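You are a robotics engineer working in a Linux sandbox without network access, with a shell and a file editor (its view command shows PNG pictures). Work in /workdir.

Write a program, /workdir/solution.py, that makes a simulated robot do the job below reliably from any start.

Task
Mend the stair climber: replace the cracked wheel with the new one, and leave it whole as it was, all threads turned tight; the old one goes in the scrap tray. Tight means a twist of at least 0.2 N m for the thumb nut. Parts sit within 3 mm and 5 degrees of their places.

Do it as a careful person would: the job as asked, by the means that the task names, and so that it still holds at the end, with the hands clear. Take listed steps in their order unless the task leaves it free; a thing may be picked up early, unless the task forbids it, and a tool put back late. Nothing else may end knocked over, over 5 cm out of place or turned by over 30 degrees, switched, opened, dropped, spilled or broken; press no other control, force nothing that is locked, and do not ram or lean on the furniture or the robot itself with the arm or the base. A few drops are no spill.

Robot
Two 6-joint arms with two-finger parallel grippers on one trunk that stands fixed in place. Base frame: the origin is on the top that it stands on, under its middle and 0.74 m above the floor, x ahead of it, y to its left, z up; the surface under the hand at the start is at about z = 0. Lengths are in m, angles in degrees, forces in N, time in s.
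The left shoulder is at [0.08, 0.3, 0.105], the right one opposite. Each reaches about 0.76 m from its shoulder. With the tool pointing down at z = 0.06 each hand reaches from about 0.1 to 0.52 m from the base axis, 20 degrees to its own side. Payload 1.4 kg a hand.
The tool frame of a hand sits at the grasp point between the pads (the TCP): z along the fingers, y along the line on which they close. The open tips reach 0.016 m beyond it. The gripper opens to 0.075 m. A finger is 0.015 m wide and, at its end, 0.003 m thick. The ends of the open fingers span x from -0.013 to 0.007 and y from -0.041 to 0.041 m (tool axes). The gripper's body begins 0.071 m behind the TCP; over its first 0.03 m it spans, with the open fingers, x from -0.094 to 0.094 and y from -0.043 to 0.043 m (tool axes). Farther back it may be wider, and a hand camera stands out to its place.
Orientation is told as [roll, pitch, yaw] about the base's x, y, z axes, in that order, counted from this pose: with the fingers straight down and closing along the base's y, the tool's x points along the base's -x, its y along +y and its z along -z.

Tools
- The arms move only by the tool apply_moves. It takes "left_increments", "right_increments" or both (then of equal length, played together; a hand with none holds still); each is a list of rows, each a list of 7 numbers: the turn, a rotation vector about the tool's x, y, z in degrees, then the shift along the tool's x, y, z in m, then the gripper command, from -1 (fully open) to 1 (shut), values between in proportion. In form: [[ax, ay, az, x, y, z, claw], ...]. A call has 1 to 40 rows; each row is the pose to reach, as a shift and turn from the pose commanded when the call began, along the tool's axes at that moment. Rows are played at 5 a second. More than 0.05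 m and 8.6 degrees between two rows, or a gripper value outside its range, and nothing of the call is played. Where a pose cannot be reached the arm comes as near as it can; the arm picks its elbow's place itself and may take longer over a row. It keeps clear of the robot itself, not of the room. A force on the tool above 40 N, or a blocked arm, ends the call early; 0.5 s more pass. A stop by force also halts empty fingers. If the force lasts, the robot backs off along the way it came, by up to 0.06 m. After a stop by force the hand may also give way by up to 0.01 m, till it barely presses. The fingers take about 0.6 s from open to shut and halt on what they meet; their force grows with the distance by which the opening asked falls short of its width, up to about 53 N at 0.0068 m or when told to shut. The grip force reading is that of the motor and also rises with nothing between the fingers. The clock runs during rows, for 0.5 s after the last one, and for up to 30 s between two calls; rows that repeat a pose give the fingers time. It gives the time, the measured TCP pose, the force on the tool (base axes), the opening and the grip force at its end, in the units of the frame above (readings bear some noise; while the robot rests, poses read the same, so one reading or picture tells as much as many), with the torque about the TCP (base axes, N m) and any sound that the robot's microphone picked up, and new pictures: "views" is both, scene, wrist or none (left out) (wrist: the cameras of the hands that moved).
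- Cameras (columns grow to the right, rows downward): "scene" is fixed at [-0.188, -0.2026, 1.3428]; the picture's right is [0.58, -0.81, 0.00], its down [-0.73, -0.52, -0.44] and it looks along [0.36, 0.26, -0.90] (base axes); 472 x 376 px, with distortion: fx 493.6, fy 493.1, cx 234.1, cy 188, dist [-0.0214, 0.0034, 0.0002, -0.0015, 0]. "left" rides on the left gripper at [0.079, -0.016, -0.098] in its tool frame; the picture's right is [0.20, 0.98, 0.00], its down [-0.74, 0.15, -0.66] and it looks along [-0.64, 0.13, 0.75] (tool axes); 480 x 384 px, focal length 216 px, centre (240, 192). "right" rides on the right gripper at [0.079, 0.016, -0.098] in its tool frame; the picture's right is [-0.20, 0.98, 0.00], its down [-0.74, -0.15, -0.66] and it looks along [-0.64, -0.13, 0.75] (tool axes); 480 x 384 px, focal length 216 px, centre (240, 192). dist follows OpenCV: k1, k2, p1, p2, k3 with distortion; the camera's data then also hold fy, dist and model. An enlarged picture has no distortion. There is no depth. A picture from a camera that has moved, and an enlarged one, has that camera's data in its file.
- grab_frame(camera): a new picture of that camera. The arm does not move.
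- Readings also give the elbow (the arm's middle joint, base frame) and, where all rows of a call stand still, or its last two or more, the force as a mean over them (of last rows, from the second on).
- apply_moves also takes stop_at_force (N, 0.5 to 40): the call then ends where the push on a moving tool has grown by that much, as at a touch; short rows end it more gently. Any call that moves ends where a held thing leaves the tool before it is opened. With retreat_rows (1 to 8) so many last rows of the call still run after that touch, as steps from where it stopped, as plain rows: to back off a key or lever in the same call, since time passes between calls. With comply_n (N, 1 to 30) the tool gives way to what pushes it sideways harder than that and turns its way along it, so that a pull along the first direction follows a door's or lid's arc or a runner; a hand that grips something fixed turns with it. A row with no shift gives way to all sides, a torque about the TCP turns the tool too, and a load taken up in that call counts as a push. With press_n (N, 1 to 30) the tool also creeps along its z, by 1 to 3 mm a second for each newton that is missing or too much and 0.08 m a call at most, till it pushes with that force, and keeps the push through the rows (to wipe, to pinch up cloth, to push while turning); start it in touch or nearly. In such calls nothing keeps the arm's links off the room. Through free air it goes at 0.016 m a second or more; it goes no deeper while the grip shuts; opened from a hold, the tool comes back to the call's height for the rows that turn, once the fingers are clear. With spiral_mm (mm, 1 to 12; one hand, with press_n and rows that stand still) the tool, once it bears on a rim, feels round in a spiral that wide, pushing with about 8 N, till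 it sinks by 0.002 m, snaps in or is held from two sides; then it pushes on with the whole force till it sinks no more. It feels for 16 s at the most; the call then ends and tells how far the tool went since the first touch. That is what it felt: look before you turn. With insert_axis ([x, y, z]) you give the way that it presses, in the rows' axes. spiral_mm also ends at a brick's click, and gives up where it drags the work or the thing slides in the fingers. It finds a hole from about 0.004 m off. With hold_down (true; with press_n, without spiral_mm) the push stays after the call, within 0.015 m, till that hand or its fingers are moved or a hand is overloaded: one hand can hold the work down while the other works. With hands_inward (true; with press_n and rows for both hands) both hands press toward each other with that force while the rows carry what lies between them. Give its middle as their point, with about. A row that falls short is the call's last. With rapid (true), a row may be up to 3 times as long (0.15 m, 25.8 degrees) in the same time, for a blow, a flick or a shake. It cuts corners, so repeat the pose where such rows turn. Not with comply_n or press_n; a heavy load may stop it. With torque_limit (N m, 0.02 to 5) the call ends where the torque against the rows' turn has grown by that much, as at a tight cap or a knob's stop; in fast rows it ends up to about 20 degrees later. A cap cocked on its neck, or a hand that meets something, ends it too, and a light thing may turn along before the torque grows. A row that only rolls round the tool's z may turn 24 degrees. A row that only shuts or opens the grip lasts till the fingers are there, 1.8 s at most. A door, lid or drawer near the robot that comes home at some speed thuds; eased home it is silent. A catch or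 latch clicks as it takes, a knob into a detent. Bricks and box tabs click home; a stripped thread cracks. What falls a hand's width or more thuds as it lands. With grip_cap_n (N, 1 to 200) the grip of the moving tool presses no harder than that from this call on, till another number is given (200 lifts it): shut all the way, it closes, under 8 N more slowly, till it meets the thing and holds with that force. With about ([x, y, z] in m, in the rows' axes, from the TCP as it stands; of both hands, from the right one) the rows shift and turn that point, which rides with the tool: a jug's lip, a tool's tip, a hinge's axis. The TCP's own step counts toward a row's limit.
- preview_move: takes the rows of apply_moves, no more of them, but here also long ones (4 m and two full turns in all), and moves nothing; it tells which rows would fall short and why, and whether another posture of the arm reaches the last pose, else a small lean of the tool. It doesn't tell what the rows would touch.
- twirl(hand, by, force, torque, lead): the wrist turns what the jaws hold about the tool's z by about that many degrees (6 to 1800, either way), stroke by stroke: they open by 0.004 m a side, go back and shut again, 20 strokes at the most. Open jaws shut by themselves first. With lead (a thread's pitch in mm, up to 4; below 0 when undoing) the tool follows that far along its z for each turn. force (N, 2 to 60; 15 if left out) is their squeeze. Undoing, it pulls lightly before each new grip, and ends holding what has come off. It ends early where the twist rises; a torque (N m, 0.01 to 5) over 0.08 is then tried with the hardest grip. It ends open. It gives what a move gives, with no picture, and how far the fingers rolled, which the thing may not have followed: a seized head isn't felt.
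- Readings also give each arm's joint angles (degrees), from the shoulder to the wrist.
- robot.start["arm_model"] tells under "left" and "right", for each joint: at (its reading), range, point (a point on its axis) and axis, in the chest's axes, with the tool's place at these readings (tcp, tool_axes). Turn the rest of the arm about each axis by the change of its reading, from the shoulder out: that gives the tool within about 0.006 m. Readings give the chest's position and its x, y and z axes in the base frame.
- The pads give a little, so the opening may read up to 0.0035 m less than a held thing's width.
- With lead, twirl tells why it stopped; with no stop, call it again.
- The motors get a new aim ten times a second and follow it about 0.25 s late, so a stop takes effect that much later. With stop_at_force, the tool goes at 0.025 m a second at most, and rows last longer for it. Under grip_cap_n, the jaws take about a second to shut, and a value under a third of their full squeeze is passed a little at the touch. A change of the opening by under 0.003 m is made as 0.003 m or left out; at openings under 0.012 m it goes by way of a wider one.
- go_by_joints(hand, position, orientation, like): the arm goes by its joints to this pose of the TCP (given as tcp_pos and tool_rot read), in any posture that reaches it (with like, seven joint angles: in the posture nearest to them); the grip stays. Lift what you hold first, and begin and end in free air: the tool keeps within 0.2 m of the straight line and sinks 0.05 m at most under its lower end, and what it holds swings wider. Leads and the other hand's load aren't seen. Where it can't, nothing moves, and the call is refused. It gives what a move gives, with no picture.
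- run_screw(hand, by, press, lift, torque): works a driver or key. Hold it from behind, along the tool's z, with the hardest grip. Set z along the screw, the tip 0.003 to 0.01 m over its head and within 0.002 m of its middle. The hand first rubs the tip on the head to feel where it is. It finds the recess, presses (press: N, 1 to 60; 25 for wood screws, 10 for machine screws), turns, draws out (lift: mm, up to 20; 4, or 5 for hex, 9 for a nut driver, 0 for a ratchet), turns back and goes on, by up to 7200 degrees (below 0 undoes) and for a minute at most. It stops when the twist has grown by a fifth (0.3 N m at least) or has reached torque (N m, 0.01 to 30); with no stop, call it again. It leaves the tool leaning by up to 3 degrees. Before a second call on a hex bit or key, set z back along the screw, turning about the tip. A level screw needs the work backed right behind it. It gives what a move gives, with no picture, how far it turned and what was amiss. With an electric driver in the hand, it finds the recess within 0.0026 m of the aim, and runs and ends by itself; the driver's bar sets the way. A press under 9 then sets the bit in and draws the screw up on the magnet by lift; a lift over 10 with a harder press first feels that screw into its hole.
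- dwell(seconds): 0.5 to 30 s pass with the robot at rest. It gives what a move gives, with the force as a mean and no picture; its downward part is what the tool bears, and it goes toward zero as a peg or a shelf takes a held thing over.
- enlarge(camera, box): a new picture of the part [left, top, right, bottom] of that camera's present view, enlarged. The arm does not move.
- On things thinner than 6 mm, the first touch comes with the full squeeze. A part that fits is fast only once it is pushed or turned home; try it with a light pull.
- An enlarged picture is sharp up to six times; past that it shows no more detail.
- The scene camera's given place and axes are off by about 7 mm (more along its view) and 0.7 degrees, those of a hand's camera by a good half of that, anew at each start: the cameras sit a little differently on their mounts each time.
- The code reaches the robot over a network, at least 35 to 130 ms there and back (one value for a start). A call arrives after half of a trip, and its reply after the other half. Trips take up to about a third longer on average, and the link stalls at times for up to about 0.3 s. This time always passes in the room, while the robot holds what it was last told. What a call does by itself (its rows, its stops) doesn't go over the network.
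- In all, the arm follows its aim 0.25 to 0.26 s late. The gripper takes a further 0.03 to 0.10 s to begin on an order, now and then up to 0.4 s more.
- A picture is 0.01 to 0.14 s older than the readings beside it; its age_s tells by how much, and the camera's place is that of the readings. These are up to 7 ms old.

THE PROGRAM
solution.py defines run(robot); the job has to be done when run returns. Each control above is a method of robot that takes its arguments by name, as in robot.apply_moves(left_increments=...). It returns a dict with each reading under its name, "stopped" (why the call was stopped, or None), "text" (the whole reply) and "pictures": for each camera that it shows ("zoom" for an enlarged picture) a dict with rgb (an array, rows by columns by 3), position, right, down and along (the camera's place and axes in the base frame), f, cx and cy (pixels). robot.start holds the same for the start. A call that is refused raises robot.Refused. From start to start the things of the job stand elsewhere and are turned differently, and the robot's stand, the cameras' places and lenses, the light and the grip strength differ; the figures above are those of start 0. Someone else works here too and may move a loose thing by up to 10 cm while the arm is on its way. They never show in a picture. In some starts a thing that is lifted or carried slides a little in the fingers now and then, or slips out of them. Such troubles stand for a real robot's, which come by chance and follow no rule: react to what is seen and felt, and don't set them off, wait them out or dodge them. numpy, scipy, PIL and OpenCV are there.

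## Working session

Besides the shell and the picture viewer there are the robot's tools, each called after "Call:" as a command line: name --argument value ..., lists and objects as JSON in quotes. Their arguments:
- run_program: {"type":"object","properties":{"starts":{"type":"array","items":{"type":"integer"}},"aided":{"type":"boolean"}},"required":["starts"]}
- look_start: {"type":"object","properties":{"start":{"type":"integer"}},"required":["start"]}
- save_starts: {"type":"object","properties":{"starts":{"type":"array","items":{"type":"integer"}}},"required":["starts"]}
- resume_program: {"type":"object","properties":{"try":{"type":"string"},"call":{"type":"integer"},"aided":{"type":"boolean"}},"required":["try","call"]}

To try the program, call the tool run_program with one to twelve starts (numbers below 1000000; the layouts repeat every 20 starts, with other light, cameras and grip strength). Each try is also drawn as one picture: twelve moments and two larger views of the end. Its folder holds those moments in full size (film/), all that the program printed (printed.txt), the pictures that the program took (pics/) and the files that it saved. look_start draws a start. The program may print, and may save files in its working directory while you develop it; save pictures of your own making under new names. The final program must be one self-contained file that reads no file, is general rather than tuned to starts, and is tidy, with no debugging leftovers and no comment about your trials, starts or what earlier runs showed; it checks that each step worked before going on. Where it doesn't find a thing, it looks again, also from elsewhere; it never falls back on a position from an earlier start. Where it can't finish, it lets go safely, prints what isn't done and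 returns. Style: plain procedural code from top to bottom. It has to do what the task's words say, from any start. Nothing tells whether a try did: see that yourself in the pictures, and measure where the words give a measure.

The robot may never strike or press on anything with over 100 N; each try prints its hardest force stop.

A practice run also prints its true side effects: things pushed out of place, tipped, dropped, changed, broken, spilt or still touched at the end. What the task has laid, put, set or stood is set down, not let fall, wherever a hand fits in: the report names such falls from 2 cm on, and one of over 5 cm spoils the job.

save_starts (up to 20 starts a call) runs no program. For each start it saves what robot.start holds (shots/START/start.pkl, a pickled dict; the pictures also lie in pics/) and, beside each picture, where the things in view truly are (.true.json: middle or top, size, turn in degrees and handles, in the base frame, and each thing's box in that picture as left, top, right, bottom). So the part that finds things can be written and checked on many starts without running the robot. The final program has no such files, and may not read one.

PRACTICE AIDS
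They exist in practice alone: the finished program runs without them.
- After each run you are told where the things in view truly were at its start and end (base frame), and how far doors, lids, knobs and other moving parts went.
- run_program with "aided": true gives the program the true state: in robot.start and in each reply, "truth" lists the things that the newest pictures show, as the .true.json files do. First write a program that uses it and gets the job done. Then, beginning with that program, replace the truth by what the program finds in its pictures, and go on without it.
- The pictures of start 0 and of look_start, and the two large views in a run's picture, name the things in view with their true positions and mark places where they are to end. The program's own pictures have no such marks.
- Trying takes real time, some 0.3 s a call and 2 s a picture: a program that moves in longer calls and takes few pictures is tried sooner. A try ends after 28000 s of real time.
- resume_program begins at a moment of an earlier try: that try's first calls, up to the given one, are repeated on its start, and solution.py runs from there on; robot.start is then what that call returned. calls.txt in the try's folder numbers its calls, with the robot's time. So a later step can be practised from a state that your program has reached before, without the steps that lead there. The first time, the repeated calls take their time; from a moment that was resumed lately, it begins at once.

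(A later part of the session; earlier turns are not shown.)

```bash
cd /workdir && cat src/c_vision.py
```

```text
# ---------------------------------------------------------------- pictures

def make_view(picture, camera=None):
    """A picture with its channels; camera is its pose, if not the one that it came with."""
    rgb = cv2.GaussianBlur(np.asarray(picture["rgb"], np.float32), (0, 0), 0.8)
    r, g, b = rgb.transpose(2, 0, 1)
    light = (r + g + b) / 3
    return {"rgb": rgb, "channels": np.stack([light, -light, (g + b) / 2 - r, r - b, r, r - g]),
            "camera": camera_pose(picture) if camera is None else camera,
            "f": picture["f"], "centre": np.array([picture["cx"], picture["cy"]]) - 0.5,
            "k1": picture["dist"][0] if "dist" in picture else 0.0,
            "open": np.ones(light.shape, np.uint8)}


def camera_pose(picture):
    axes = np.array([picture["right"], picture["down"], picture["along"]], float).T
    return pose(picture["position"], Rotation.from_matrix(axes).as_matrix())


def project(view, points):
    local = (np.asarray(points) - view["camera"][:3, 3]) @ view["camera"][:3, :3]
    flat = local[..., :2] / np.maximum(local[..., 2:], 1e-3)
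    if view["k1"]:
        flat = flat * (1 + view["k1"] * np.minimum((flat ** 2).sum(-1, keepdims=True), 1.0))
    return view["centre"] + view["f"] * flat


def covered(view, hulls, margin):
    """The view without what these convex bodies hide."""
    mask = view["open"].copy()
    for hull in hulls:
        corners = cv2.convexHull(np.clip(project(view, hull), -5000, 5000).astype(np.int32))
        cv2.fillConvexPoly(mask, corners, 0)
        cv2.polylines(mask, [corners], True, 0, max(1, int(2 * margin * view["f"] / 0.12)))
    return dict(view, open=mask)


def is_open(view, pixels):
    height, width = view["open"].shape
    u, v = np.round(pixels).astype(int).T
    inside = (u > 3) & (u < width - 4) & (v > 3) & (v < height - 4)
    return inside & (view["open"][np.clip(v, 0, height - 1), np.clip(u, 0, width - 1)] > 0)


def trace(view, shape, T):
    """The shape's outline as the view shows it: points, pixels, normals in the picture, channels."""
    outline = placed(shape(carry(inverse(T), view["camera"][:3, 3])), T)
    outline = outline[is_open(view, project(view, outline[:, :3]))]
    points = outline[:, :3]
    pixels = project(view, points)
    along = project(view, points + 1e-4 * outline[:, 3:6]) - pixels
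    normals = np.c_[along[:, 1], -along[:, 0]] / (np.linalg.norm(along, axis=1, keepdims=True) + 1e-12)
    outward = project(view, points + 1e-4 * outline[:, 6:9]) - pixels
    return points, pixels, normals * np.sign((outward * normals).sum(1, keepdims=True)), outline[:, 9]


def edge_offsets(view, pixels, normals, channels, reach):
    """How far along each normal the picture's edge lies, and whether there is one."""
    steps = np.arange(-reach - 2, reach + 3)
    sideways = np.array([-1.5, 0, 1.5])[:, None] * normals[:, None, None, ::-1] * [1, -1]
    grid = pixels[:, None, None] + steps[:, None, None] * normals[:, None, None] + sideways
    layer = np.broadcast_to(channels[:, None, None], grid.shape[:3])
    profile = map_coordinates(view["channels"], [layer, grid[..., 1], grid[..., 0]], order=1, mode="nearest").mean(2)
    fall = (profile[:, :-2] - profile[:, 2:]) / 2
    best = 1 + np.argmax(fall[:, 1:-1] * np.exp(-0.5 * (steps[2:-2] / reach) ** 2), axis=1)
    before, peak, after = (fall[np.arange(len(best)), best + k] for k in (-1, 0, 1))
    offset = steps[1:-1][best] + 0.5 * (before - after) / np.minimum(before - 2 * peak + after, -1e-6)
    return offset, (peak > 2.5) & (peak >= before) & (peak >= after)


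def slide_to_edges(view, shape, T, span):
    """Shifts the pose across the view, by up to span (m), to where the outline meets most edges."""
    _, pixels, normals, channels = trace(view, shape, T)
    if len(pixels) < 10:
        return T
    depth = (T[:3, 3] - view["camera"][:3, 3]) @ view["camera"][:3, 2]
    scale = view["f"] / depth
    step = max(1.5, span * scale / 16)
    soft = np.stack([cv2.GaussianBlur(c, (0, 0), 0.6 * step) for c in view["channels"]])
    line = np.arange(-16, 17) * step
    line = line[abs(line) <= span * scale + 0.01]
    shifts = np.stack(np.meshgrid(line, line), -1).reshape(-1, 2)
    height, width = view["open"].shape

    def level_at(offset):
        at = np.round(pixels + offset * normals + shifts[:, None]).astype(int)
        return soft[channels.astype(int), np.clip(at[..., 1], 0, height - 1), np.clip(at[..., 0], 0, width - 1)]

    best = shifts[np.argmax(np.tanh((level_at(-step) - level_at(step)) / 20).mean(1))]
    return pose(view["camera"][:3, :2] @ best / scale) @ T


def fit_pose(views, shape, guess, spread, span=0.0):
    """Fits a shape's pose to the edges in the views.

    spread is how far the guess may be off: three lengths (m) and three angles (degrees), in the
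    shape's axes. Returns the pose, the share of the outline that lies on edges, and the fit's
    information matrix.
    """
    axes = np.kron(np.eye(2), guess[:3, :3])
    prior = axes @ np.diag(1 / np.r_[spread[:3], np.radians(spread[3:])] ** 2) @ axes.T
    T = slide_to_edges(views[0], shape, guess, span) if span else guess
    widths = [0.01, 0.007, 0.005, 0.0035, 0.0025, 0.0016, 0.001, 0.0007, 0.0005, 0.0005]
    for width in [w for w in widths if w <= max(0.0035, 0.6 * max(spread[:3]))]:
        rows, offsets, scales, total = [], [], [], 0
        for view in views:
            points, pixels, normals, channels = trace(view, shape, T)
            total += len(points)
            if not len(points):
                continue
            camera = view["camera"]
            depth = (points - camera[:3, 3]) @ camera[:3, 2]
            reach = max(2, int(round(width * view["f"] / np.median(depth))))
            offset, found = edge_offsets(view, pixels, normals, channels, reach)
            inward = -(normals * (pixels - view["centre"])).sum(1) / view["f"]
            slope = np.c_[normals, inward] @ camera[:3, :3].T * (view["f"] / depth)[:, None]
            rows.append(np.c_[slope, np.cross(points - T[:3, 3], slope)][found])
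            offsets.append(offset[found])
            scales.append(np.full(found.sum(), reach / 4))
        if sum(map(len, offsets)) < 8:
            return guess, 0.0, np.zeros((6, 6))
        rows, offsets, scales = np.vstack(rows), np.concatenate(offsets), np.concatenate(scales)
        step = np.zeros(6)
        for _ in range(4):
            weight = 1 / (scales ** 2 + (offsets - rows @ step) ** 2) / 4
            weight *= abs(offsets - rows @ step) < 4 * scales
            information = rows.T @ (rows * weight[:, None])
            step = np.linalg.solve(information + prior, rows.T @ (weight * offsets) + prior @ difference(guess, T))
        T = nudged(T, step)
    return T, float((abs(offsets - rows @ step) < 2 * scales).sum() / total), information


def best_fit(view, shape, guess, spread, span, enough):
    """Fits from the guess and, till the support is enough, from guesses around it: pose, support."""
    axes = np.kron(np.eye(2), guess[:3, :3])
    size = np.r_[spread[:3], np.radians(spread[3:])]
    changes = [np.zeros(6)] + [sign * np.eye(6)[k] for k in (2, 3, 4, 5) for sign in (1, -1)]
    best = (guess, 0.0)
    for change in changes:
        T, support, _ = fit_pose([view], shape, nudged(guess, axes @ (0.7 * change * size)), spread, span)
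        if support > best[1]:
            best = (T, support)
        if support > enough:
            break
    return best


# ---------------------------------------------------------------- finding things on the bench

def ground_grid(centre, half, pitch):
    line = np.arange(-half, half + pitch / 2, pitch)
    return np.stack(np.meshgrid(centre[0] + line, centre[1] + line, indexing="ij"), -1)


def from_above(view, grid, height):
    """The picture laid onto a level plane, and where on it the picture shows something."""
    points = np.concatenate([grid, np.full(grid.shape[:2] + (1,), height)], -1)
    pixels = np.clip(project(view, points), -1e4, 1e4).astype(np.float32)
    rgb = cv2.remap(view["rgb"], pixels[..., 0], pixels[..., 1], cv2.INTER_LINEAR)
    shown = cv2.remap(view["open"], pixels[..., 0], pixels[..., 1], cv2.INTER_NEAREST) > 0
    ahead = (points - view["camera"][:3, 3]) @ view["camera"][:3, 2] > 0.02
    return rgb, shown & ahead


def colour_at(view, points):
    pixels = project(view, points)
    return np.stack([map_coordinates(view["rgb"][..., k], pixels.T[::-1], order=1, mode="nearest")
                     for k in range(3)], -1)


def tealness(rgb):
    return ((rgb[..., 1] + rgb[..., 2]) / 2 - rgb[..., 0]) / (rgb.mean(-1) + 15)


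def redness(rgb):
    return (rgb[..., 0] - rgb[..., 1] - np.abs(rgb[..., 1] - rgb[..., 2])) / (rgb[..., 0] + 20)


def peaks(score, grid, gap, least):
    """The best places of a score map, best first, as cells of the grid."""
    score, found = score.copy(), []
    while len(found) < 8 and score.max() > least:
        cell = np.unravel_index(np.argmax(score), score.shape)
        found.append(cell)
        score[np.linalg.norm(grid - grid[cell], axis=-1) < gap] = -np.inf
    return found


def find_stars(view, centre, half, foot):
    """Where a star plate with its foot at this height may lie, best first."""
    pitch = 0.002
    grid = ground_grid(centre, half, pitch)
    rgb, shown = from_above(view, grid, foot + 0.005)
    teal = (np.clip((tealness(rgb) - 0.15) / 0.2, 0, 1) * shown).astype(np.float32)
    scores, yaws = [], np.arange(-60, 60, 4)
    for yaw in yaws:
        corners = carry(level((0, 0, 0), yaw), star_outline(0)[:, :3])[:, 1::-1]
        inside = cv2.fillPoly(np.zeros((85, 85), np.float32), [np.round(corners / pitch + 42).astype(np.int32)], 1)
        around = cv2.dilate(inside, np.ones((11, 11))) - inside
        scores.append(cv2.filter2D(teal, -1, inside / inside.sum() - around / around.sum(),
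                                   borderType=cv2.BORDER_CONSTANT))
    best = np.argmax(scores, axis=0)
    return [level((*grid[cell], foot), yaws[best[cell]]) for cell in peaks(np.max(scores, axis=0), grid, 0.06, 0.4)]


def find_rings(view, centre, half, height, inner, outer, channel, least):
    """Where a light round patch lies within a darker ring, best first."""
    pitch = (outer - inner) / 4
    grid = ground_grid(centre, half, pitch)
    rgb, shown = from_above(view, grid, height)
    value = np.log(10 + (rgb[..., 0] if channel == WARM else rgb.mean(-1)))
    contrasts = []
    for angle in np.arange(16) * np.pi / 8:
        shifts = [-np.round(np.array([np.cos(angle), np.sin(angle)]) * r / pitch).astype(int) for r in (inner, outer)]
        both = np.roll(shown, shifts[0], (0, 1)) & np.roll(shown, shifts[1], (0, 1))
        contrasts.append(both * np.clip(np.roll(value, shifts[0], (0, 1)) - np.roll(value, shifts[1], (0, 1)), -1, 0.9))
    score = np.sort(contrasts, axis=0)[2:10].mean(0)
    return [level((*grid[cell], 0)) for cell in peaks(score, grid, 2 * outer, least)]


def find_tray(view, centre, half):
    """The middle of the largest patch of red, if that is large enough."""
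    pitch = 0.003
    grid = ground_grid(centre, half, pitch)
    rgb, shown = from_above(view, grid, 0.025)
    red = cv2.morphologyEx(((redness(rgb) > 0.3) & shown).astype(np.uint8), cv2.MORPH_OPEN, np.ones((3, 3)))
    count, labels, stats, _ = cv2.connectedComponentsWithStats(red)
    if count < 2 or stats[1:, cv2.CC_STAT_AREA].max() * pitch ** 2 < 0.002:
        return []
    cells = grid[labels == 1 + np.argmax(stats[1:, cv2.CC_STAT_AREA])]
    middle, (width, length), angle = cv2.minAreaRect(cells.astype(np.float32))
    return [level((*middle, 0), angle + (90 if length > width else 0) + across) for across in (0, 90)]


def find_parts(view, kind, centre, half):
    """Where a thing of this kind may lie on the bench, best first."""
    if kind == "tray":
        return find_tray(view, centre, half)
    if kind == "plate":
        return find_stars(view, centre, half, 0.0)
    if kind == "wheel":
        return find_rings(view, centre, half, 0.03, 0.024, 0.032, LIGHT, 0.4)
    return find_rings(view, centre, half, 0.015, 0.0044, 0.009, WARM, 0.3)


def bare_bench(view, grid):
    """Where the view shows the bench's own colour, and where it shows anything at all."""
    rgb, shown = from_above(view, grid, 0.0)
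    light = rgb.mean(-1) + 1
    hue = rgb / light[..., None]
    warm = shown & (hue[..., 0] - hue[..., 2] > 0.08) & (redness(rgb) < 0.1)
    if warm.sum() < 20:
        return np.zeros_like(shown), shown
    like = np.linalg.norm(hue - np.median(hue[warm], axis=0), axis=-1) < 0.085
    return shown & like & (light > 0.45 * np.median(light[warm])), shown
```

```bash
cd /workdir && cat src/d_arm.py src/e_sense.py
```

```text
# ---------------------------------------------------------------- moving an arm
# An arm keeps q (its joint readings), aim (the joints last commanded) and offset (what has to be
# added to q to get where the tool truly is).

def make_arm(robot, side):
    model, chest = robot.start["arm_model"][side], np.array(robot.start["chest position"])
    axes = np.array(model["axis"], float)[JOINTS]
    arm = {"robot": robot, "side": side, "at": np.array(model["at"], float)[JOINTS],
           "range": np.array(model["range"], float)[JOINTS], "points": np.array(model["point"])[JOINTS] + chest,
           "axes": axes / np.linalg.norm(axes, axis=1, keepdims=True),
           "tool_at": pose(model["tcp"] + chest, Rotation.from_matrix(np.transpose(model["tool_axes"])).as_matrix()),
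           "offset": np.zeros(6), "claw": -1.0, "held": None, "grasp": None, "calibrated": False}
    read(arm, robot.start)
    picture = robot.start["pictures"][side]
    arm["mount"] = inverse(forward(arm, arm["q"])[0]) @ camera_pose(picture)
    arm["lens"] = make_view(picture, np.eye(4))
    arm["aim"], arm["rest"] = arm["q"], arm["q"]
    return arm


def forward(arm, q):
    """The tool's pose at these joint angles, and how it changes with each degree of them."""
    T, points, axes = np.eye(4), [], []
    for point, axis, angle in zip(arm["points"], arm["axes"], np.radians(q - arm["at"])):
        points.append(carry(T, point))
        axes.append(T[:3, :3] @ axis)
        rotation = turn(axis * angle)
        T = T @ pose(point - rotation @ point, rotation)
    T = T @ arm["tool_at"]
    return T, np.radians(np.c_[np.cross(axes, T[:3, 3] - points), axes]).T


def bearing(arm, position):
    """The direction in which the arm stretches to get there."""
    return np.degrees(np.arctan2(position[1] - arm["points"][0, 1], position[0] - arm["points"][0, 0]))


def roll(arm, T):
    """A tool pose's yaw, counted on from the bearing as the wrist has to turn."""
    return bearing(arm, T[:3, 3]) + wrapped(heading(T) - bearing(arm, T[:3, 3]))


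def solve(arm, T, seed=None):
    """The joint angles for a pose, or None."""
    q = np.r_[bearing(arm, T[:3, 3]), arm["at"][1:]] if seed is None else seed
    for _ in range(25):
        reached, slopes = forward(arm, q)
        miss = difference(T, reached)
        if np.abs(miss).max() < 1e-6:
            return q
        step = np.linalg.solve(slopes.T @ slopes + 1e-10 * np.eye(6), slopes.T @ miss)
        q = q + step * min(1.0, 30 / np.abs(step).max())
    return None


def room(arm, q):
    """Degrees left to the nearest end of a joint."""
    return -np.inf if q is None else min((q - arm["range"][:, 0]).min(), (arm["range"][:, 1] - q).min())


def joints_for(arm, T, seed=None):
    """The readings at which the tool truly has this pose, or None."""
    q = solve(arm, T, seed)
    return None if q is None else q - arm["offset"]


def leaning(arm, T, angle):
    """The pose with the fingers leant away from the shoulder, about their ends."""
    ends = pose(UP * (TIP - 0.004))
    return nudged(T @ ends, np.r_[0, 0, 0, np.radians(angle) * toward(bearing(arm, T[:3, 3]) - 90)]) @ inverse(ends)


def eased(arm, T, seed=None):
    """The joints for a pose, leaning the hand as little as its wrist requires."""
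    angle = 0.0
    while angle < 45:
        q = joints_for(arm, leaning(arm, T, angle), seed)
        if room(arm, q) > 2:
            return q
        angle += min(3.0, 0.6 * (2.1 - room(arm, q)))
    raise Trouble("a place is out of the arm's reach")


def tool(arm):
    return forward(arm, arm["q"] + arm["offset"])[0]


def read(arm, reply):
    side = arm["side"]
    rotation = Rotation.from_euler("xyz", reply[side + "_tool_rot"], degrees=True).as_matrix() @ DOWN
    coarse = np.array(reply[side + "_joint angles"], float)[JOINTS]
    fine = solve(arm, pose(reply[side + "_tcp_pos"], rotation), coarse)
    arm["q"] = coarse if fine is None else fine
    arm["opening"] = reply[side + "_width"]
    arm["reply"] = reply


def command(arm, aims, opening=None, **options):
    """Sets the fingers, if told to, and plays these joint aims. Returns why the move was stopped, if it was."""
    if opening is not None:
        arm["claw"] = float(np.clip(1 - 2 * opening / FULL_OPENING, -1, 1))
        aims = [arm["aim"]] + list(aims)
    longest_turn = 24 if options.get("rapid") else 7.5
    rows, poses = [arm["aim"]], [forward(arm, arm["aim"])[0]]
    for aim in aims:
        step = difference(forward(arm, aim)[0], poses[-1])
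        count = int(max(np.linalg.norm(step[:3]) / 0.04, np.degrees(np.linalg.norm(step[3:])) / longest_turn)) + 1
        rows += list(np.linspace(rows[-1], aim, count + 1)[1:])
        poses += [forward(arm, q)[0] for q in rows[-count:]]
    for first in range(0, len(rows) - 1, 40):
        steps = [inverse(poses[first]) @ T for T in poses[first + 1:first + 41]]
        increments = [np.r_[np.degrees(turn_vector(T[:3, :3])), T[:3, 3], arm["claw"]].round(6).tolist() for T in steps]
        reply = arm["robot"].apply_moves(**{arm["side"] + "_increments": increments}, **options)
        read(arm, reply)
        arm["aim"] = arm["q"] if reply["stopped"] else rows[first + len(steps)]
        if arm["held"] and arm["opening"] < KINDS[arm["held"]["kind"]]["width"] - 0.008:
            raise Slipped
        if reply["stopped"]:
            return reply["stopped"]
    return None


def follow(arm, path, free=True, **options):
    """Leads the joints along a path, each aim ahead of it by what friction holds back.

    In free air, what a moving joint misses at the end shows how far its aim is off.
    """
    steps = np.diff([arm["q"]] + list(path), axis=0)
    moving = np.abs(steps).sum(0) > 0.12
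    aims = list(path + LAG * np.sign(steps) * moving)
    stopped = command(arm, aims + aims[-1:] * 2, **options)
    if free and not stopped:
        steady = (abs(np.sign(steps[-3:]).sum(0)) == 3) & (abs(steps[-3:].sum(0)) > 0.8)
        arm["aim"] = arm["aim"] + steady * np.clip(0.6 * (arm["q"] - path[-1]), -1, 1)
    return stopped


def line(arm, start, end, pace):
    """The joints along a straight way between two poses, rolling the way that the wrist allows."""
    first, last = roll(arm, start), roll(arm, end)
    step = difference(spun(end, first - last), start)
    count = int(max(np.linalg.norm(step[:3]) / pace, np.hypot(last - first, np.degrees(np.linalg.norm(step[3:]))) / 7)) + 1
    path = [None]
    for share in np.arange(1, count + 1) / count:
        path.append(eased(arm, spun(nudged(start, share * step), share * (last - first)), path[-1]))
    return path[1:]


def move(arm, T, pace=0.02, **options):
    return follow(arm, line(arm, tool(arm), T, pace), **options)


def settle(arm, T, tolerance=0.0006, tries=4):
    """Brings the tool to a pose in free air, from above, with all play taken up for a descent."""
    goal = eased(arm, T)
    slopes = forward(arm, goal)[1]
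    sinking = np.linalg.solve(slopes, [0, 0, -0.012, 0, 0, 0])
    sinking = np.where(np.abs(sinking) > 0.25, np.sign(sinking) * np.maximum(np.abs(sinking), 0.9), 0.0)
    for _ in range(tries):
        sideways = (sinking == 0) * (np.abs(goal - arm["q"]) > 0.06)
        back = goal - sinking - 0.9 * sideways
        back = np.clip(back, arm["range"][:, 0] + 1, arm["range"][:, 1] - 1)
        away = np.sign(back - arm["q"]) * (back != goal)
        ramp = [back + share * (goal - back) + LAG * np.sign(goal - back) for share in (0.25, 0.5, 0.75, 1, 1, 1, 1)]
        command(arm, [back + LAG * away] * 3 + ramp)
        arm["aim"] = arm["aim"] + (back != goal) * np.clip(arm["q"] - goal, -3, 3)
        miss = slopes @ (arm["q"] - goal)
        if np.linalg.norm(miss[:2]) < tolerance and np.linalg.norm(np.r_[miss[2], 0.1 * miss[3:]]) < 2.5 * tolerance:
            break


def grip(arm, opening, **options):
    command(arm, [], opening, **options)


def relax(arm):
    """Takes the push off whatever the tool bears on."""
    command(arm, [(arm["aim"] + arm["q"]) / 2, arm["q"], arm["q"]])
# ---------------------------------------------------------------- looking

def around(T, radius, foot, top):
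    return carry(T, np.vstack([circle(UP * z, radius, 0, 12)[:, :3] for z in (foot, top)]))


def enlarged(robot, camera, whole, points):
    """A new picture of that part of a camera's view in which these points lie, or of all of it."""
    low, high = np.zeros(2), np.array(whole["open"].shape[::-1], float)
    if points is not None:
        pixels = np.clip(project(whole, points), low, high)
        size = np.clip((np.ptp(pixels, axis=0) / high).max() * 1.1, 0.18, 1) * high
        low = np.clip((pixels.min(0) + pixels.max(0) - size) / 2, low, high - size)
        high = low + size
    reply = robot.enlarge(camera=camera, box=[int(round(v)) for v in (*low, *high)])
    return make_view(reply["pictures"]["zoom"], whole["camera"])


def scene_view(job, points=None):
    return enlarged(job["robot"], "scene", job["scene"], points)


def hand_view(arm, points=None):
    """A view from the hand's camera with the fingers masked."""
    view = enlarged(arm["robot"], arm["side"], dict(arm["lens"], camera=tool(arm) @ arm["mount"]), points)
    if arm["calibrated"]:
        view = covered(view, [carry(tool(arm), hull) for hull in finger_hulls(arm["opening"])], 0.0012)
    return view


def past_load(arm, view):
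    """The view with what the hand holds masked too."""
    if not arm["held"]:
        return view
    return covered(view, [hull_of(solid) for solid in solids_of(arm["held"]["kind"], tool(arm) @ arm["grasp"])], 0.0015)


def calibrate_camera(arm):
    """Finds how the camera sits on the hand from where it sees the fingertips."""
    grip(arm, 0.05)
    outline, T = finger_outline(arm["opening"]), tool(arm)
    view = hand_view(arm, around(T, 0.042, -0.025, 0.02))
    seen, support = best_fit(view, lambda eye: outline, T, [0.005] * 3 + [0.4] * 3, 0.012, 0.85)
    if support > 0.7:
        arm["mount"], arm["calibrated"] = inverse(seen) @ view["camera"], True
    return arm["calibrated"]


def offsets_for(arm, climber, seen):
    """The joint offsets at which the climber, seen at one pose, would be seen at the other."""
    return solve(arm, climber @ inverse(seen) @ tool(arm), arm["q"]) - arm["q"]


def align(arm, job):
    """Corrects the arm's offsets by a look at the climber."""
    view = past_load(arm, hand_view(arm, around(job["climber"], 0.095, 0.02, 0.07)))
    for shift, angle, span in ((0.004, 1.5, 0.008), (0.012, 4, 0.025), (0.02, 5, 0.05)):
        seen, support = best_fit(view, lambda eye: climber_outline(eye, job), job["climber"],
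                                 [shift] * 3 + [angle] * 3, span, 0.65)
        if support > 0.5:
            arm["offset"] = offsets_for(arm, job["climber"], seen)
            return True
    return False


def recognise_climber(view, job):
    """The whole climber's pose in a view that is only roughly placed, or None."""
    for star in find_stars(view, job["climber"][:2, 3], 0.08, PLATE_SEAT)[:2]:
        plate, _ = best_fit(view, plate_outline, star, [0.012] * 3 + [4] * 3, 0.006, 0.75)
        fits = [best_fit(view, lambda eye: climber_outline(eye, job), plate @ level(-UP * PLATE_SEAT, 120 * k),
                         [0.006] * 3 + [3] * 3, 0.0, 0.7) for k in range(3)]
        seen, support = max(fits, key=lambda fit: fit[1])
        if support > 0.6:
            return seen
    return None


def tyre_brightness(view, job, climber, wheel):
    tyre = placed(circle(UP * 0.029, 0.0335, 0, 60), wheel["seat"])
    points = carry(climber, in_sight(tyre, carry(inverse(climber), view["camera"][:3, 3]), climber_solids(job))[:, :3])
    points = points[is_open(view, project(view, points))]
    return np.median(colour_at(view, points).mean(1)) if len(points) > 8 else np.nan


def survey_climber(arm, job):
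    """Measures the climber's place and tells the cracked wheel, with its pale worn tyre, from the black ones."""
    view = hand_view(arm, around(job["climber"], 0.12, 0.02, 0.07))
    seen = recognise_climber(view, job)
    if seen is None:
        return False

    def offsets(place):
        return offsets_for(arm, level((*place[:2], 0), place[2]), seen)

    # Of the level places on the bench, take the one that needs the least joint offsets.
    place, steps = np.array([*seen[:2, 3], heading(seen)]), np.diag([0.001, 0.001, 0.2])
    slopes = np.array([offsets(place + step) - offsets(place) for step in steps]).T
    place = place - steps @ np.linalg.lstsq(slopes, offsets(place), rcond=None)[0]
    job["climber"], arm["offset"] = level((*place[:2], 0), place[2]), offsets(place)
    tyres = np.array([tyre_brightness(view, job, seen, wheel) for wheel in job["wheels"]])
    if np.isnan(tyres).any() or tyres.max() < 1.4 * np.median(tyres):
        return False
    job["cracked"] = job["wheels"][int(np.argmax(tyres))]
    job["cracked"]["name"] = "cracked wheel"
    return True


def fit_part(view, kind, guess, shift, span):
    """The pose of a loose or held part near the guess, or None."""
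    spin = {"nut": 12, "plate": 8, "tray": 8, "wheel": 0.1}[kind]
    seen, support = best_fit(view, LOOSE_OUTLINES[kind], guess, [shift] * 3 + [1.5, 1.5, spin], span, 0.75)
    return seen if support > 0.5 else None


def see(arm, job, part):
    """Measures where a part is from the hand above it. False if it isn't where it was thought to be."""
    if part["place"] == "climber":
        part["pose"] = job["climber"] @ part["seat"]
        return align(arm, job)
    radius, height = KINDS[part["kind"]]["radius"], KINDS[part["kind"]]["height"]
    span, guess = max(0.018, 0.35 * radius), level(part["pose"][:3, 3], heading(part["pose"]))
    view = past_load(arm, hand_view(arm, around(guess, radius + span, 0, height)))
    seen = fit_part(view, part["kind"], guess, span / 3, span)
    if seen is not None:
        part["pose"] = seen
    return seen is not None


def see_grasp(arm):
    """Measures how the held part sits in the fingers."""
    kind, guess = arm["held"]["kind"], tool(arm) @ arm["grasp"]
    view = hand_view(arm, around(guess, KINDS[kind]["radius"] + 0.004, 0, KINDS[kind]["height"]))
    seen = fit_part(view, kind, guess, 0.003, 0.006)
    if seen is not None:
        arm["grasp"] = inverse(tool(arm)) @ seen
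    return seen is not None


def nut_height(arm, job, nut, guess):
    """How far a nut on its stud stands over its seat, or None if it isn't seen there."""
    T = raised(job["climber"] @ nut["seat"], guess)
    view = hand_view(arm, around(T, 0.018, 0, 0.015))
    seen, support = best_fit(view, ring_outline, T, [0.0002, 0.0002, 0.003, 0.1, 0.1, 0.1], 0.0, 0.7)
    return seen[2, 3] - NUT_SEAT if support > 0.5 else None
```

```bash
cd /workdir && cat src/f_bench.py src/g_handle.py
```

```text
# ---------------------------------------------------------------- getting about over the bench

def obstacles(job, but=None):
    """Everything known to stand on the bench, as solids."""
    local = np.array(climber_solids(job, but) + [[0.01, y, 0.085, 0, 0.02] for y in (-0.03, 0.03)])
    solids = np.c_[carry(job["climber"], local[:, :3] * [1, 1, 0])[:, :2], local[:, 2:]].tolist()
    for part in job["parts"]:
        if part["place"] in ("bench", "tray") and part is not but and part["pose"] is not None:
            solids += solids_of(part["kind"], part["pose"])
    return np.array(solids)


def overlap(points, solids, margin):
    """How far the points would have to rise to be clear over all solids within the margin."""
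    near = np.linalg.norm(points[:, None, :2] - solids[:, :2], axis=-1) < solids[:, 2] + margin
    return max(0.0, ((solids[:, 4] - points[:, None, 2]) * near).max())


def load_points(arm):
    points = hand_points(arm["opening"])
    if arm["held"]:
        solids = solids_of(arm["held"]["kind"], np.eye(4))
        points = np.vstack([points] + [carry(arm["grasp"], hull_of(solid)[:12]) for solid in solids])
    return points


def travel(arm, job, goal, opening=None):
    """Goes up, across and down to a pose, no higher than it takes to clear what is on the way."""
    start, solids, points = tool(arm), obstacles(job), load_points(arm)
    if distance(start[:3, 3], goal[:3, 3]) > 0.04:
        # A loose thing may have been moved anywhere.
        solids = np.vstack([solids, [0, 0, 1, 0, KINDS["wheel"]["height"]]])
    height = max(start[2, 3], goal[2, 3])
    for _ in range(4):
        lifted, over = raised(start, height - start[2, 3]), raised(goal, height - goal[2, 3])
        across = line(arm, lifted, over, 0.02)
        rise = max(overlap(carry(raised(forward(arm, q + arm["offset"])[0], -0.014), points), solids, 0.02)
                   for q in across)
        if rise < 0.001:
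            break
        height += rise
    path = line(arm, start, lifted, 0.01) if height > start[2, 3] + 0.002 else []
    path += across + (line(arm, over, goal, 0.01) if height > goal[2, 3] + 0.002 else [])
    if follow(arm, path, opening=opening):
        raise Trouble("the hand ran into something")


def clear_of_robot(job, position):
    """Whether a hand at this position, or at each of several, is clear of the trunk and the shoulders."""
    gaps = [np.linalg.norm(position[..., :2] - arm["points"][0, :2], axis=-1) - 0.17 for arm in job["arms"]]
    return np.min(gaps + [np.linalg.norm(position[..., :2], axis=-1) - 0.15], axis=0) > 0


def rated_poses(arm, job, part, make_pose, rise):
    """The tool poses, by yaw, at which the hand is clear and can also stand higher: (cost, pose), best first."""
    solids, points = obstacles(job, but=part), hand_points(KINDS[part["kind"]]["width"] + FINGER_ROOM)
    facing, rated = bearing(arm, make_pose(0)[:3, 3]), []
    for angle in (0, 30, -30, 60, -60, 90, -90):
        T = make_pose(facing + angle)
        try:
            low, high = (forward(arm, eased(arm, raised(T, up)) + arm["offset"])[0] for up in (0, rise))
        except Trouble:
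            continue
        forced = [np.degrees(np.linalg.norm(difference(reached, T)[3:])) for reached in (low, high)]
        if overlap(carry(low, points), solids, 0.006) == 0:
            rated.append((forced[0] + forced[1] + abs(angle) / 60, low))
    return sorted(rated, key=lambda entry: entry[0])


def grasp_poses(arm, job, part, position):
    point = np.asarray(position) + UP * KINDS[part["kind"]]["grip"]
    return rated_poses(arm, job, part, lambda yaw: hand_down(point, yaw), 0.0)


def placing_poses(arm, job, position, rise=0.0):
    """Poses of the tool that hold its part level at this position, turned any way."""
    back = inverse(arm["grasp"])
    return rated_poses(arm, job, arm["held"], lambda yaw: level(position, yaw - heading(back)) @ back, rise)


def in_reach(arm, job, part, position):
    return any(cost < 20 for cost, _ in grasp_poses(arm, job, part, position))


def choose_spot(arms, job, part):
    """A bare spot on the bench near the climber where these arms can set the part down and take it again."""
    grid, radius = job["grid"], KINDS[part["kind"]]["radius"]
    taken = obstacles(job, but=part)[:, :3].tolist() + job["blocked"]
    taken += [[*other["spot"][:2], KINDS[other["kind"]]["radius"] + 0.008] for other in job["parts"]
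              if other is not part and other["spot"] is not None]
    taken = np.array(taken)
    gap = (np.linalg.norm(grid[..., None, :] - taken[:, :2], axis=-1) - taken[:, 2]).min(-1) - radius
    unseen = np.maximum(0, radius + 0.015 - distance_transform_edt(job["bare"]) * (grid[1, 0, 0] - grid[0, 0, 0]))
    offsets = grid - job["climber"][:2, 3]
    cost = np.linalg.norm(offsets, axis=-1) + 8 * unseen + 2 * np.maximum(0, 0.045 - gap)
    for arm in arms:
        stretch = np.linalg.norm(grid - arm["points"][0, :2], axis=-1)
        cost = cost + 3 * np.maximum(0, stretch - 0.37) + 3 * np.maximum(0, 0.22 - stretch)
    # The leaflet stands beyond the climber's front.
    cost[(gap < 0.02) | (offsets @ job["climber"][:2, 0] > 0.05) | ~clear_of_robot(job, grid)] = np.inf
    while np.isfinite(cost.min()):
        spot = np.r_[grid[np.unravel_index(np.argmin(cost), cost.shape)], 0]
        if all(in_reach(arm, job, part, spot) for arm in arms):
            return spot
        cost[np.linalg.norm(grid - spot[:2], axis=-1) < 0.015] = np.inf
    raise Trouble("there is no room on the bench for the " + part["name"])


def spot_is_bare(arm, spot, radius):
    view = past_load(arm, hand_view(arm, around(pose(spot), radius + 0.06, 0, 0)))
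    grid = ground_grid(spot, radius + 0.06, 0.003)
    bare, shown = bare_bench(view, grid)
    return (shown & ~bare & (np.linalg.norm(grid - spot[:2], axis=-1) < radius + 0.005)).sum() < 12


def viewpoint(arm, position, height, angle=0):
    """A pose from which the hand's camera has the position in full view, in front of the fingers."""
    facing = bearing(arm, position)
    point = np.r_[position[:2], height] + 0.015 * toward(facing + angle)
    stretch = distance(point, arm["points"][0])
    return hand_down(point + (np.clip(stretch, 0.2, 0.4) - stretch) * toward(facing), facing + angle)


def sightings(view, job, part, centre, half):
    """Places in the view where the part may lie, leaving out what is known to be another part."""
    others = [(job["climber"] @ other["seat"] if other["place"] == "climber" else other["pose"])
              for other in job["parts"] if other is not part and other["kind"] == part["kind"] and other["place"] != "hand"]
    apart = {"nut": 0.02, "wheel": 0.055, "plate": 0.0, "tray": 0.0}[part["kind"]]
    return [T for T in find_parts(view, part["kind"], centre, half)
            if all(other is None or distance(T[:3, 3], other[:3, 3]) > apart for other in others)][:3]


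def search(arm, job, part):
    """Yields places where a lost part may lie: seen from here, by the scene camera, then from round about."""
    last = job["climber"][:3, 3] if part["pose"] is None else part["pose"][:3, 3]
    yield from sightings(past_load(arm, hand_view(arm)), job, part, last, 0.2)
    for half in (0.2, 0.5):
        yield from sightings(scene_view(job, around(pose(last), half, 0, 0)), job, part, last, half)
    for reach, count in ((0.0, 1), (0.1, 5), (0.22, 8)):
        for k in range(count):
            centre = last + reach * toward(360 * k / count)
            lookout = viewpoint(arm, centre, 0.16)
            if clear_of_robot(job, lookout[:3, 3]) and carry(inverse(job["climber"]), lookout[:3, 3])[0] < 0.07:
                travel(arm, job, lookout)
                yield from sightings(past_load(arm, hand_view(arm)), job, part, centre, 0.16)
# ---------------------------------------------------------------- taking and placing

def hover_over(arm, job, part):
    """Brings the open fingers over a part and measures it. Returns the pose to grip it at, or None."""
    kind = KINDS[part["kind"]]
    poses = grasp_poses(arm, job, part, part["pose"][:3, 3])
    if not poses or poses[0][0] > 40:
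        return None
    goal, before = poses[0][1], part["pose"]
    if part["kind"] == "plate" and part["place"] == "bench":
        goal = plate_grip(arm, job, part)
    travel(arm, job, raised(goal, kind["height"] + TIP + 0.012 - kind["grip"]), kind["width"] + FINGER_ROOM)
    return pose(part["pose"][:3, 3] - before[:3, 3]) @ goal if see(arm, job, part) else None


def plate_grip(arm, job, plate):
    """The pose to grip the plate at, so that the wrist is at ease both here and over its seat."""
    needed = wrapped(heading(job["climber"]) - heading(plate["pose"]))
    over_seat = bearing(arm, job["climber"][:3, 3])
    poses = grasp_poses(arm, job, plate, plate["pose"][:3, 3])
    return min(poses, key=lambda entry: entry[0] + abs(wrapped(heading(entry[1]) + needed - over_seat)) / 30)[1]


def over_tray(arm, job, tray):
    """Brings the hand over the tray and measures it. Returns its pose, or None."""
    travel(arm, job, viewpoint(arm, tray["pose"][:3, 3], 0.125))
    return tray["pose"] if see(arm, job, tray) else None


def find(arm, job, part, hover):
    """Hovers over a thing, wherever it has got to. Returns what hover gives."""
    if part["place"] == "climber":
        part["pose"] = job["climber"] @ part["seat"]
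    last = part["pose"]
    found = None if last is None else hover(arm, job, part)
    if found is None and part["place"] == "bench":
        for place in search(arm, job, part):
            if part["kind"] == "plate":
                place = spun(place, 120 * round(wrapped(heading(last) - heading(place)) / 120))
            part["pose"] = place
            found = hover(arm, job, part)
            if found is not None:
                break
            part["pose"] = last
    if found is None:
        raise Trouble("the " + part["name"] + " can't be found within reach")
    return found


def straddle(arm, job, part, goal):
    """Lowers the open fingers round a part. False if it has moved or they miss it."""
    offset = goal[:3, 3] - part["pose"][:3, 3]
    for attempt in range(3):
        if attempt:
            move(arm, raised(goal, 0.018), 0.006)
            settle(arm, raised(goal, 0.018))
        move(arm, goal, 0.004)
        if not see(arm, job, part):
            return False
        goal = pose(part["pose"][:3, 3] + offset, goal[:3, :3])
        miss = np.abs(carry(inverse(goal), tool(arm)[:3, 3]))
        if (miss < np.array([0.002, 0.003, 0.002]) * (1 + 0.3 * attempt)).all():
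            return True
    return False


def close_on(arm, part):
    grip(arm, 0.0)
    if abs(arm["opening"] - KINDS[part["kind"]]["width"]) > 0.004:
        grip(arm, KINDS[part["kind"]]["width"] + FINGER_ROOM)
        return False
    return True


def hold(arm, part):
    """Notes that the part is in the fingers."""
    grasp = inverse(tool(arm)) @ part["pose"]
    grasp[1, 3] = 0.0
    arm["held"], arm["grasp"], part["place"] = part, grasp, "hand"


def take(arm, job, part):
    """Picks a loose part off the bench or the climber."""
    for _ in range(4):
        if straddle(arm, job, part, find(arm, job, part, hover_over)) and close_on(arm, part):
            height = STUD_TOP + 0.006 - part["pose"][2, 3] if part["place"] == "climber" else 0.012
            hold(arm, part)
            start = tool(arm)
            move(arm, raised(start, height), 0.004, free=False)
            if tool(arm)[2, 3] - start[2, 3] < height - 0.007:
                raise Trouble("the " + part["name"] + " doesn't come off")
            see_grasp(arm)
            return
    raise Trouble("the " + part["name"] + " can't be gripped")


def lower(arm, goal, push, pace=0.004):
    """Aims the tool a little below the goal. Returns how far above that aim something holds it."""
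    move(arm, raised(goal, -push), pace, free=False)
    return tool(arm)[2, 3] - goal[2, 3] + push


def let_go(arm, place):
    part = arm["held"]
    relax(arm)
    part["pose"], part["place"], arm["held"] = tool(arm) @ arm["grasp"], place, None
    grip(arm, KINDS[part["kind"]]["width"] + FINGER_ROOM)


def set_down(arm, job, position, place):
    """Lowers the held part till it stands, and lets go."""
    part = arm["held"]
    see_grasp(arm)
    goal = placing_poses(arm, job, position)[0][1]
    travel(arm, job, raised(goal, 0.015))
    for push in np.arange(0.005, 0.03, 0.004):
        if lower(arm, goal, push) > 0.0035:
            break
    let_go(arm, place)
    see(arm, job, part)
    move(arm, raised(tool(arm), 0.025), 0.008)


def park(arm, job, arms):
    """Sets the held part down on a bare spot that all these arms reach."""
    part = arm["held"]
    radius = KINDS[part["kind"]]["radius"]
    for _ in range(6):
        if part["spot"] is None:
            part["spot"] = choose_spot(arms, job, part)
        poses = placing_poses(arm, job, part["spot"])
        if poses:
            travel(arm, job, raised(poses[0][1], 0.05))
            if spot_is_bare(arm, part["spot"], radius):
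                set_down(arm, job, part["spot"], "bench")
                part["spot"] = None
                return
        job["blocked"].append([*part["spot"][:2], 0.01])
        part["spot"] = None
    raise Trouble("there is no room on the bench for the " + part["name"])


def scrap(arm, job):
    """Sets the held wheel down in the scrap tray or, if that is too far, where the other arm gets at it."""
    wheel, tray = arm["held"], job["tray"]
    if tray["pose"] is None or in_reach(arm, job, wheel, tray["pose"][:3, 3]):
        find(arm, job, tray, over_tray)
    if in_reach(arm, job, wheel, tray["pose"][:3, 3]):
        set_down(arm, job, tray["pose"][:3, 3] + UP * TRAY["floor"], "tray")
        x, y, z = carry(inverse(tray["pose"]), wheel["pose"][:3, 3])
        if abs(x) > TRAY["length"] / 2 or abs(y) > TRAY["width"] / 2 or z > TRAY["rim"] / 2:
            wheel["place"] = "bench"
    else:
        park(arm, job, job["arms"])


def with_part(arm, job, part, step):
    """Takes the part and does the step with it; a part that slips out is found and taken again."""
    for _ in range(5):
        try:
            if part["kind"] == "nut" and part["place"] == "climber":
                undo(arm, job, part)
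            elif arm["held"] is not part:
                take(arm, job, part)
            return step()
        except Slipped:
            last = tool(arm) @ arm["grasp"]
            part["pose"], part["place"], arm["held"] = level((*last[:2, 3], 0), heading(last)), "bench", None
    raise Trouble("the " + part["name"] + " keeps slipping out of the fingers")


def line_up(arm, job, height, yaw, tolerance):
    """Hovers with the held part this high over its seat, in line with it as closely as the camera tells."""
    part = arm["held"]
    seat = raised(job["climber"] @ part["seat"], height)

    def goal():
        back = inverse(arm["grasp"])
        return (seat if yaw is None else level(seat[:3, 3], yaw - heading(back))) @ back

    travel(arm, job, raised(goal(), 0.004))
    align(arm, job)
    see_grasp(arm)
    # The plate has to be in line at its three holes, the others at their middle.
    points = np.array(AXLES if yaw is None else [np.zeros(3)])
    for attempt in range(10):
        settle(arm, goal(), tolerance, tries=2)
        if not align(arm, job):
            raise Trouble("the climber can't be seen past the " + part["name"])
        miss = np.linalg.norm((carry(tool(arm) @ arm["grasp"], points) - carry(seat, points))[:, :2], axis=1).max()
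        if miss < tolerance * (1 + 0.1 * attempt):
            break
    return raised(goal(), -height)


def sink(arm, height):
    """Aims straight down by this much from where the tool is. Returns how far it stays above that."""
    return lower(arm, tool(arm), height, 0.003)


def put_on(arm, job):
    """Slides the held wheel or plate down over its studs onto its seat."""
    part = arm["held"]
    seat = job["climber"] @ part["seat"]
    height = STUD_TOP + 0.003 - seat[2, 3]
    yaw = None if part["kind"] == "plate" else heading(placing_poses(arm, job, seat[:3, 3], height + 0.012)[0][1])
    for _ in range(8):
        goal = line_up(arm, job, height, yaw, 0.0005 if yaw is None else 0.0008)
        while True:
            left = tool(arm)[2, 3] - goal[2, 3]
            if sink(arm, min(left + 0.006, 0.02)) > 0.004:
                break
        align(arm, job)
        see_grasp(arm)
        if (tool(arm) @ arm["grasp"])[2, 3] - seat[2, 3] < 0.0025:
            let_go(arm, "climber")
            move(arm, raised(tool(arm), 0.025), 0.006)
            return
        move(arm, raised(goal, height + 0.004), 0.004, free=False)
    raise Trouble("the " + part["name"] + " doesn't go on")
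```

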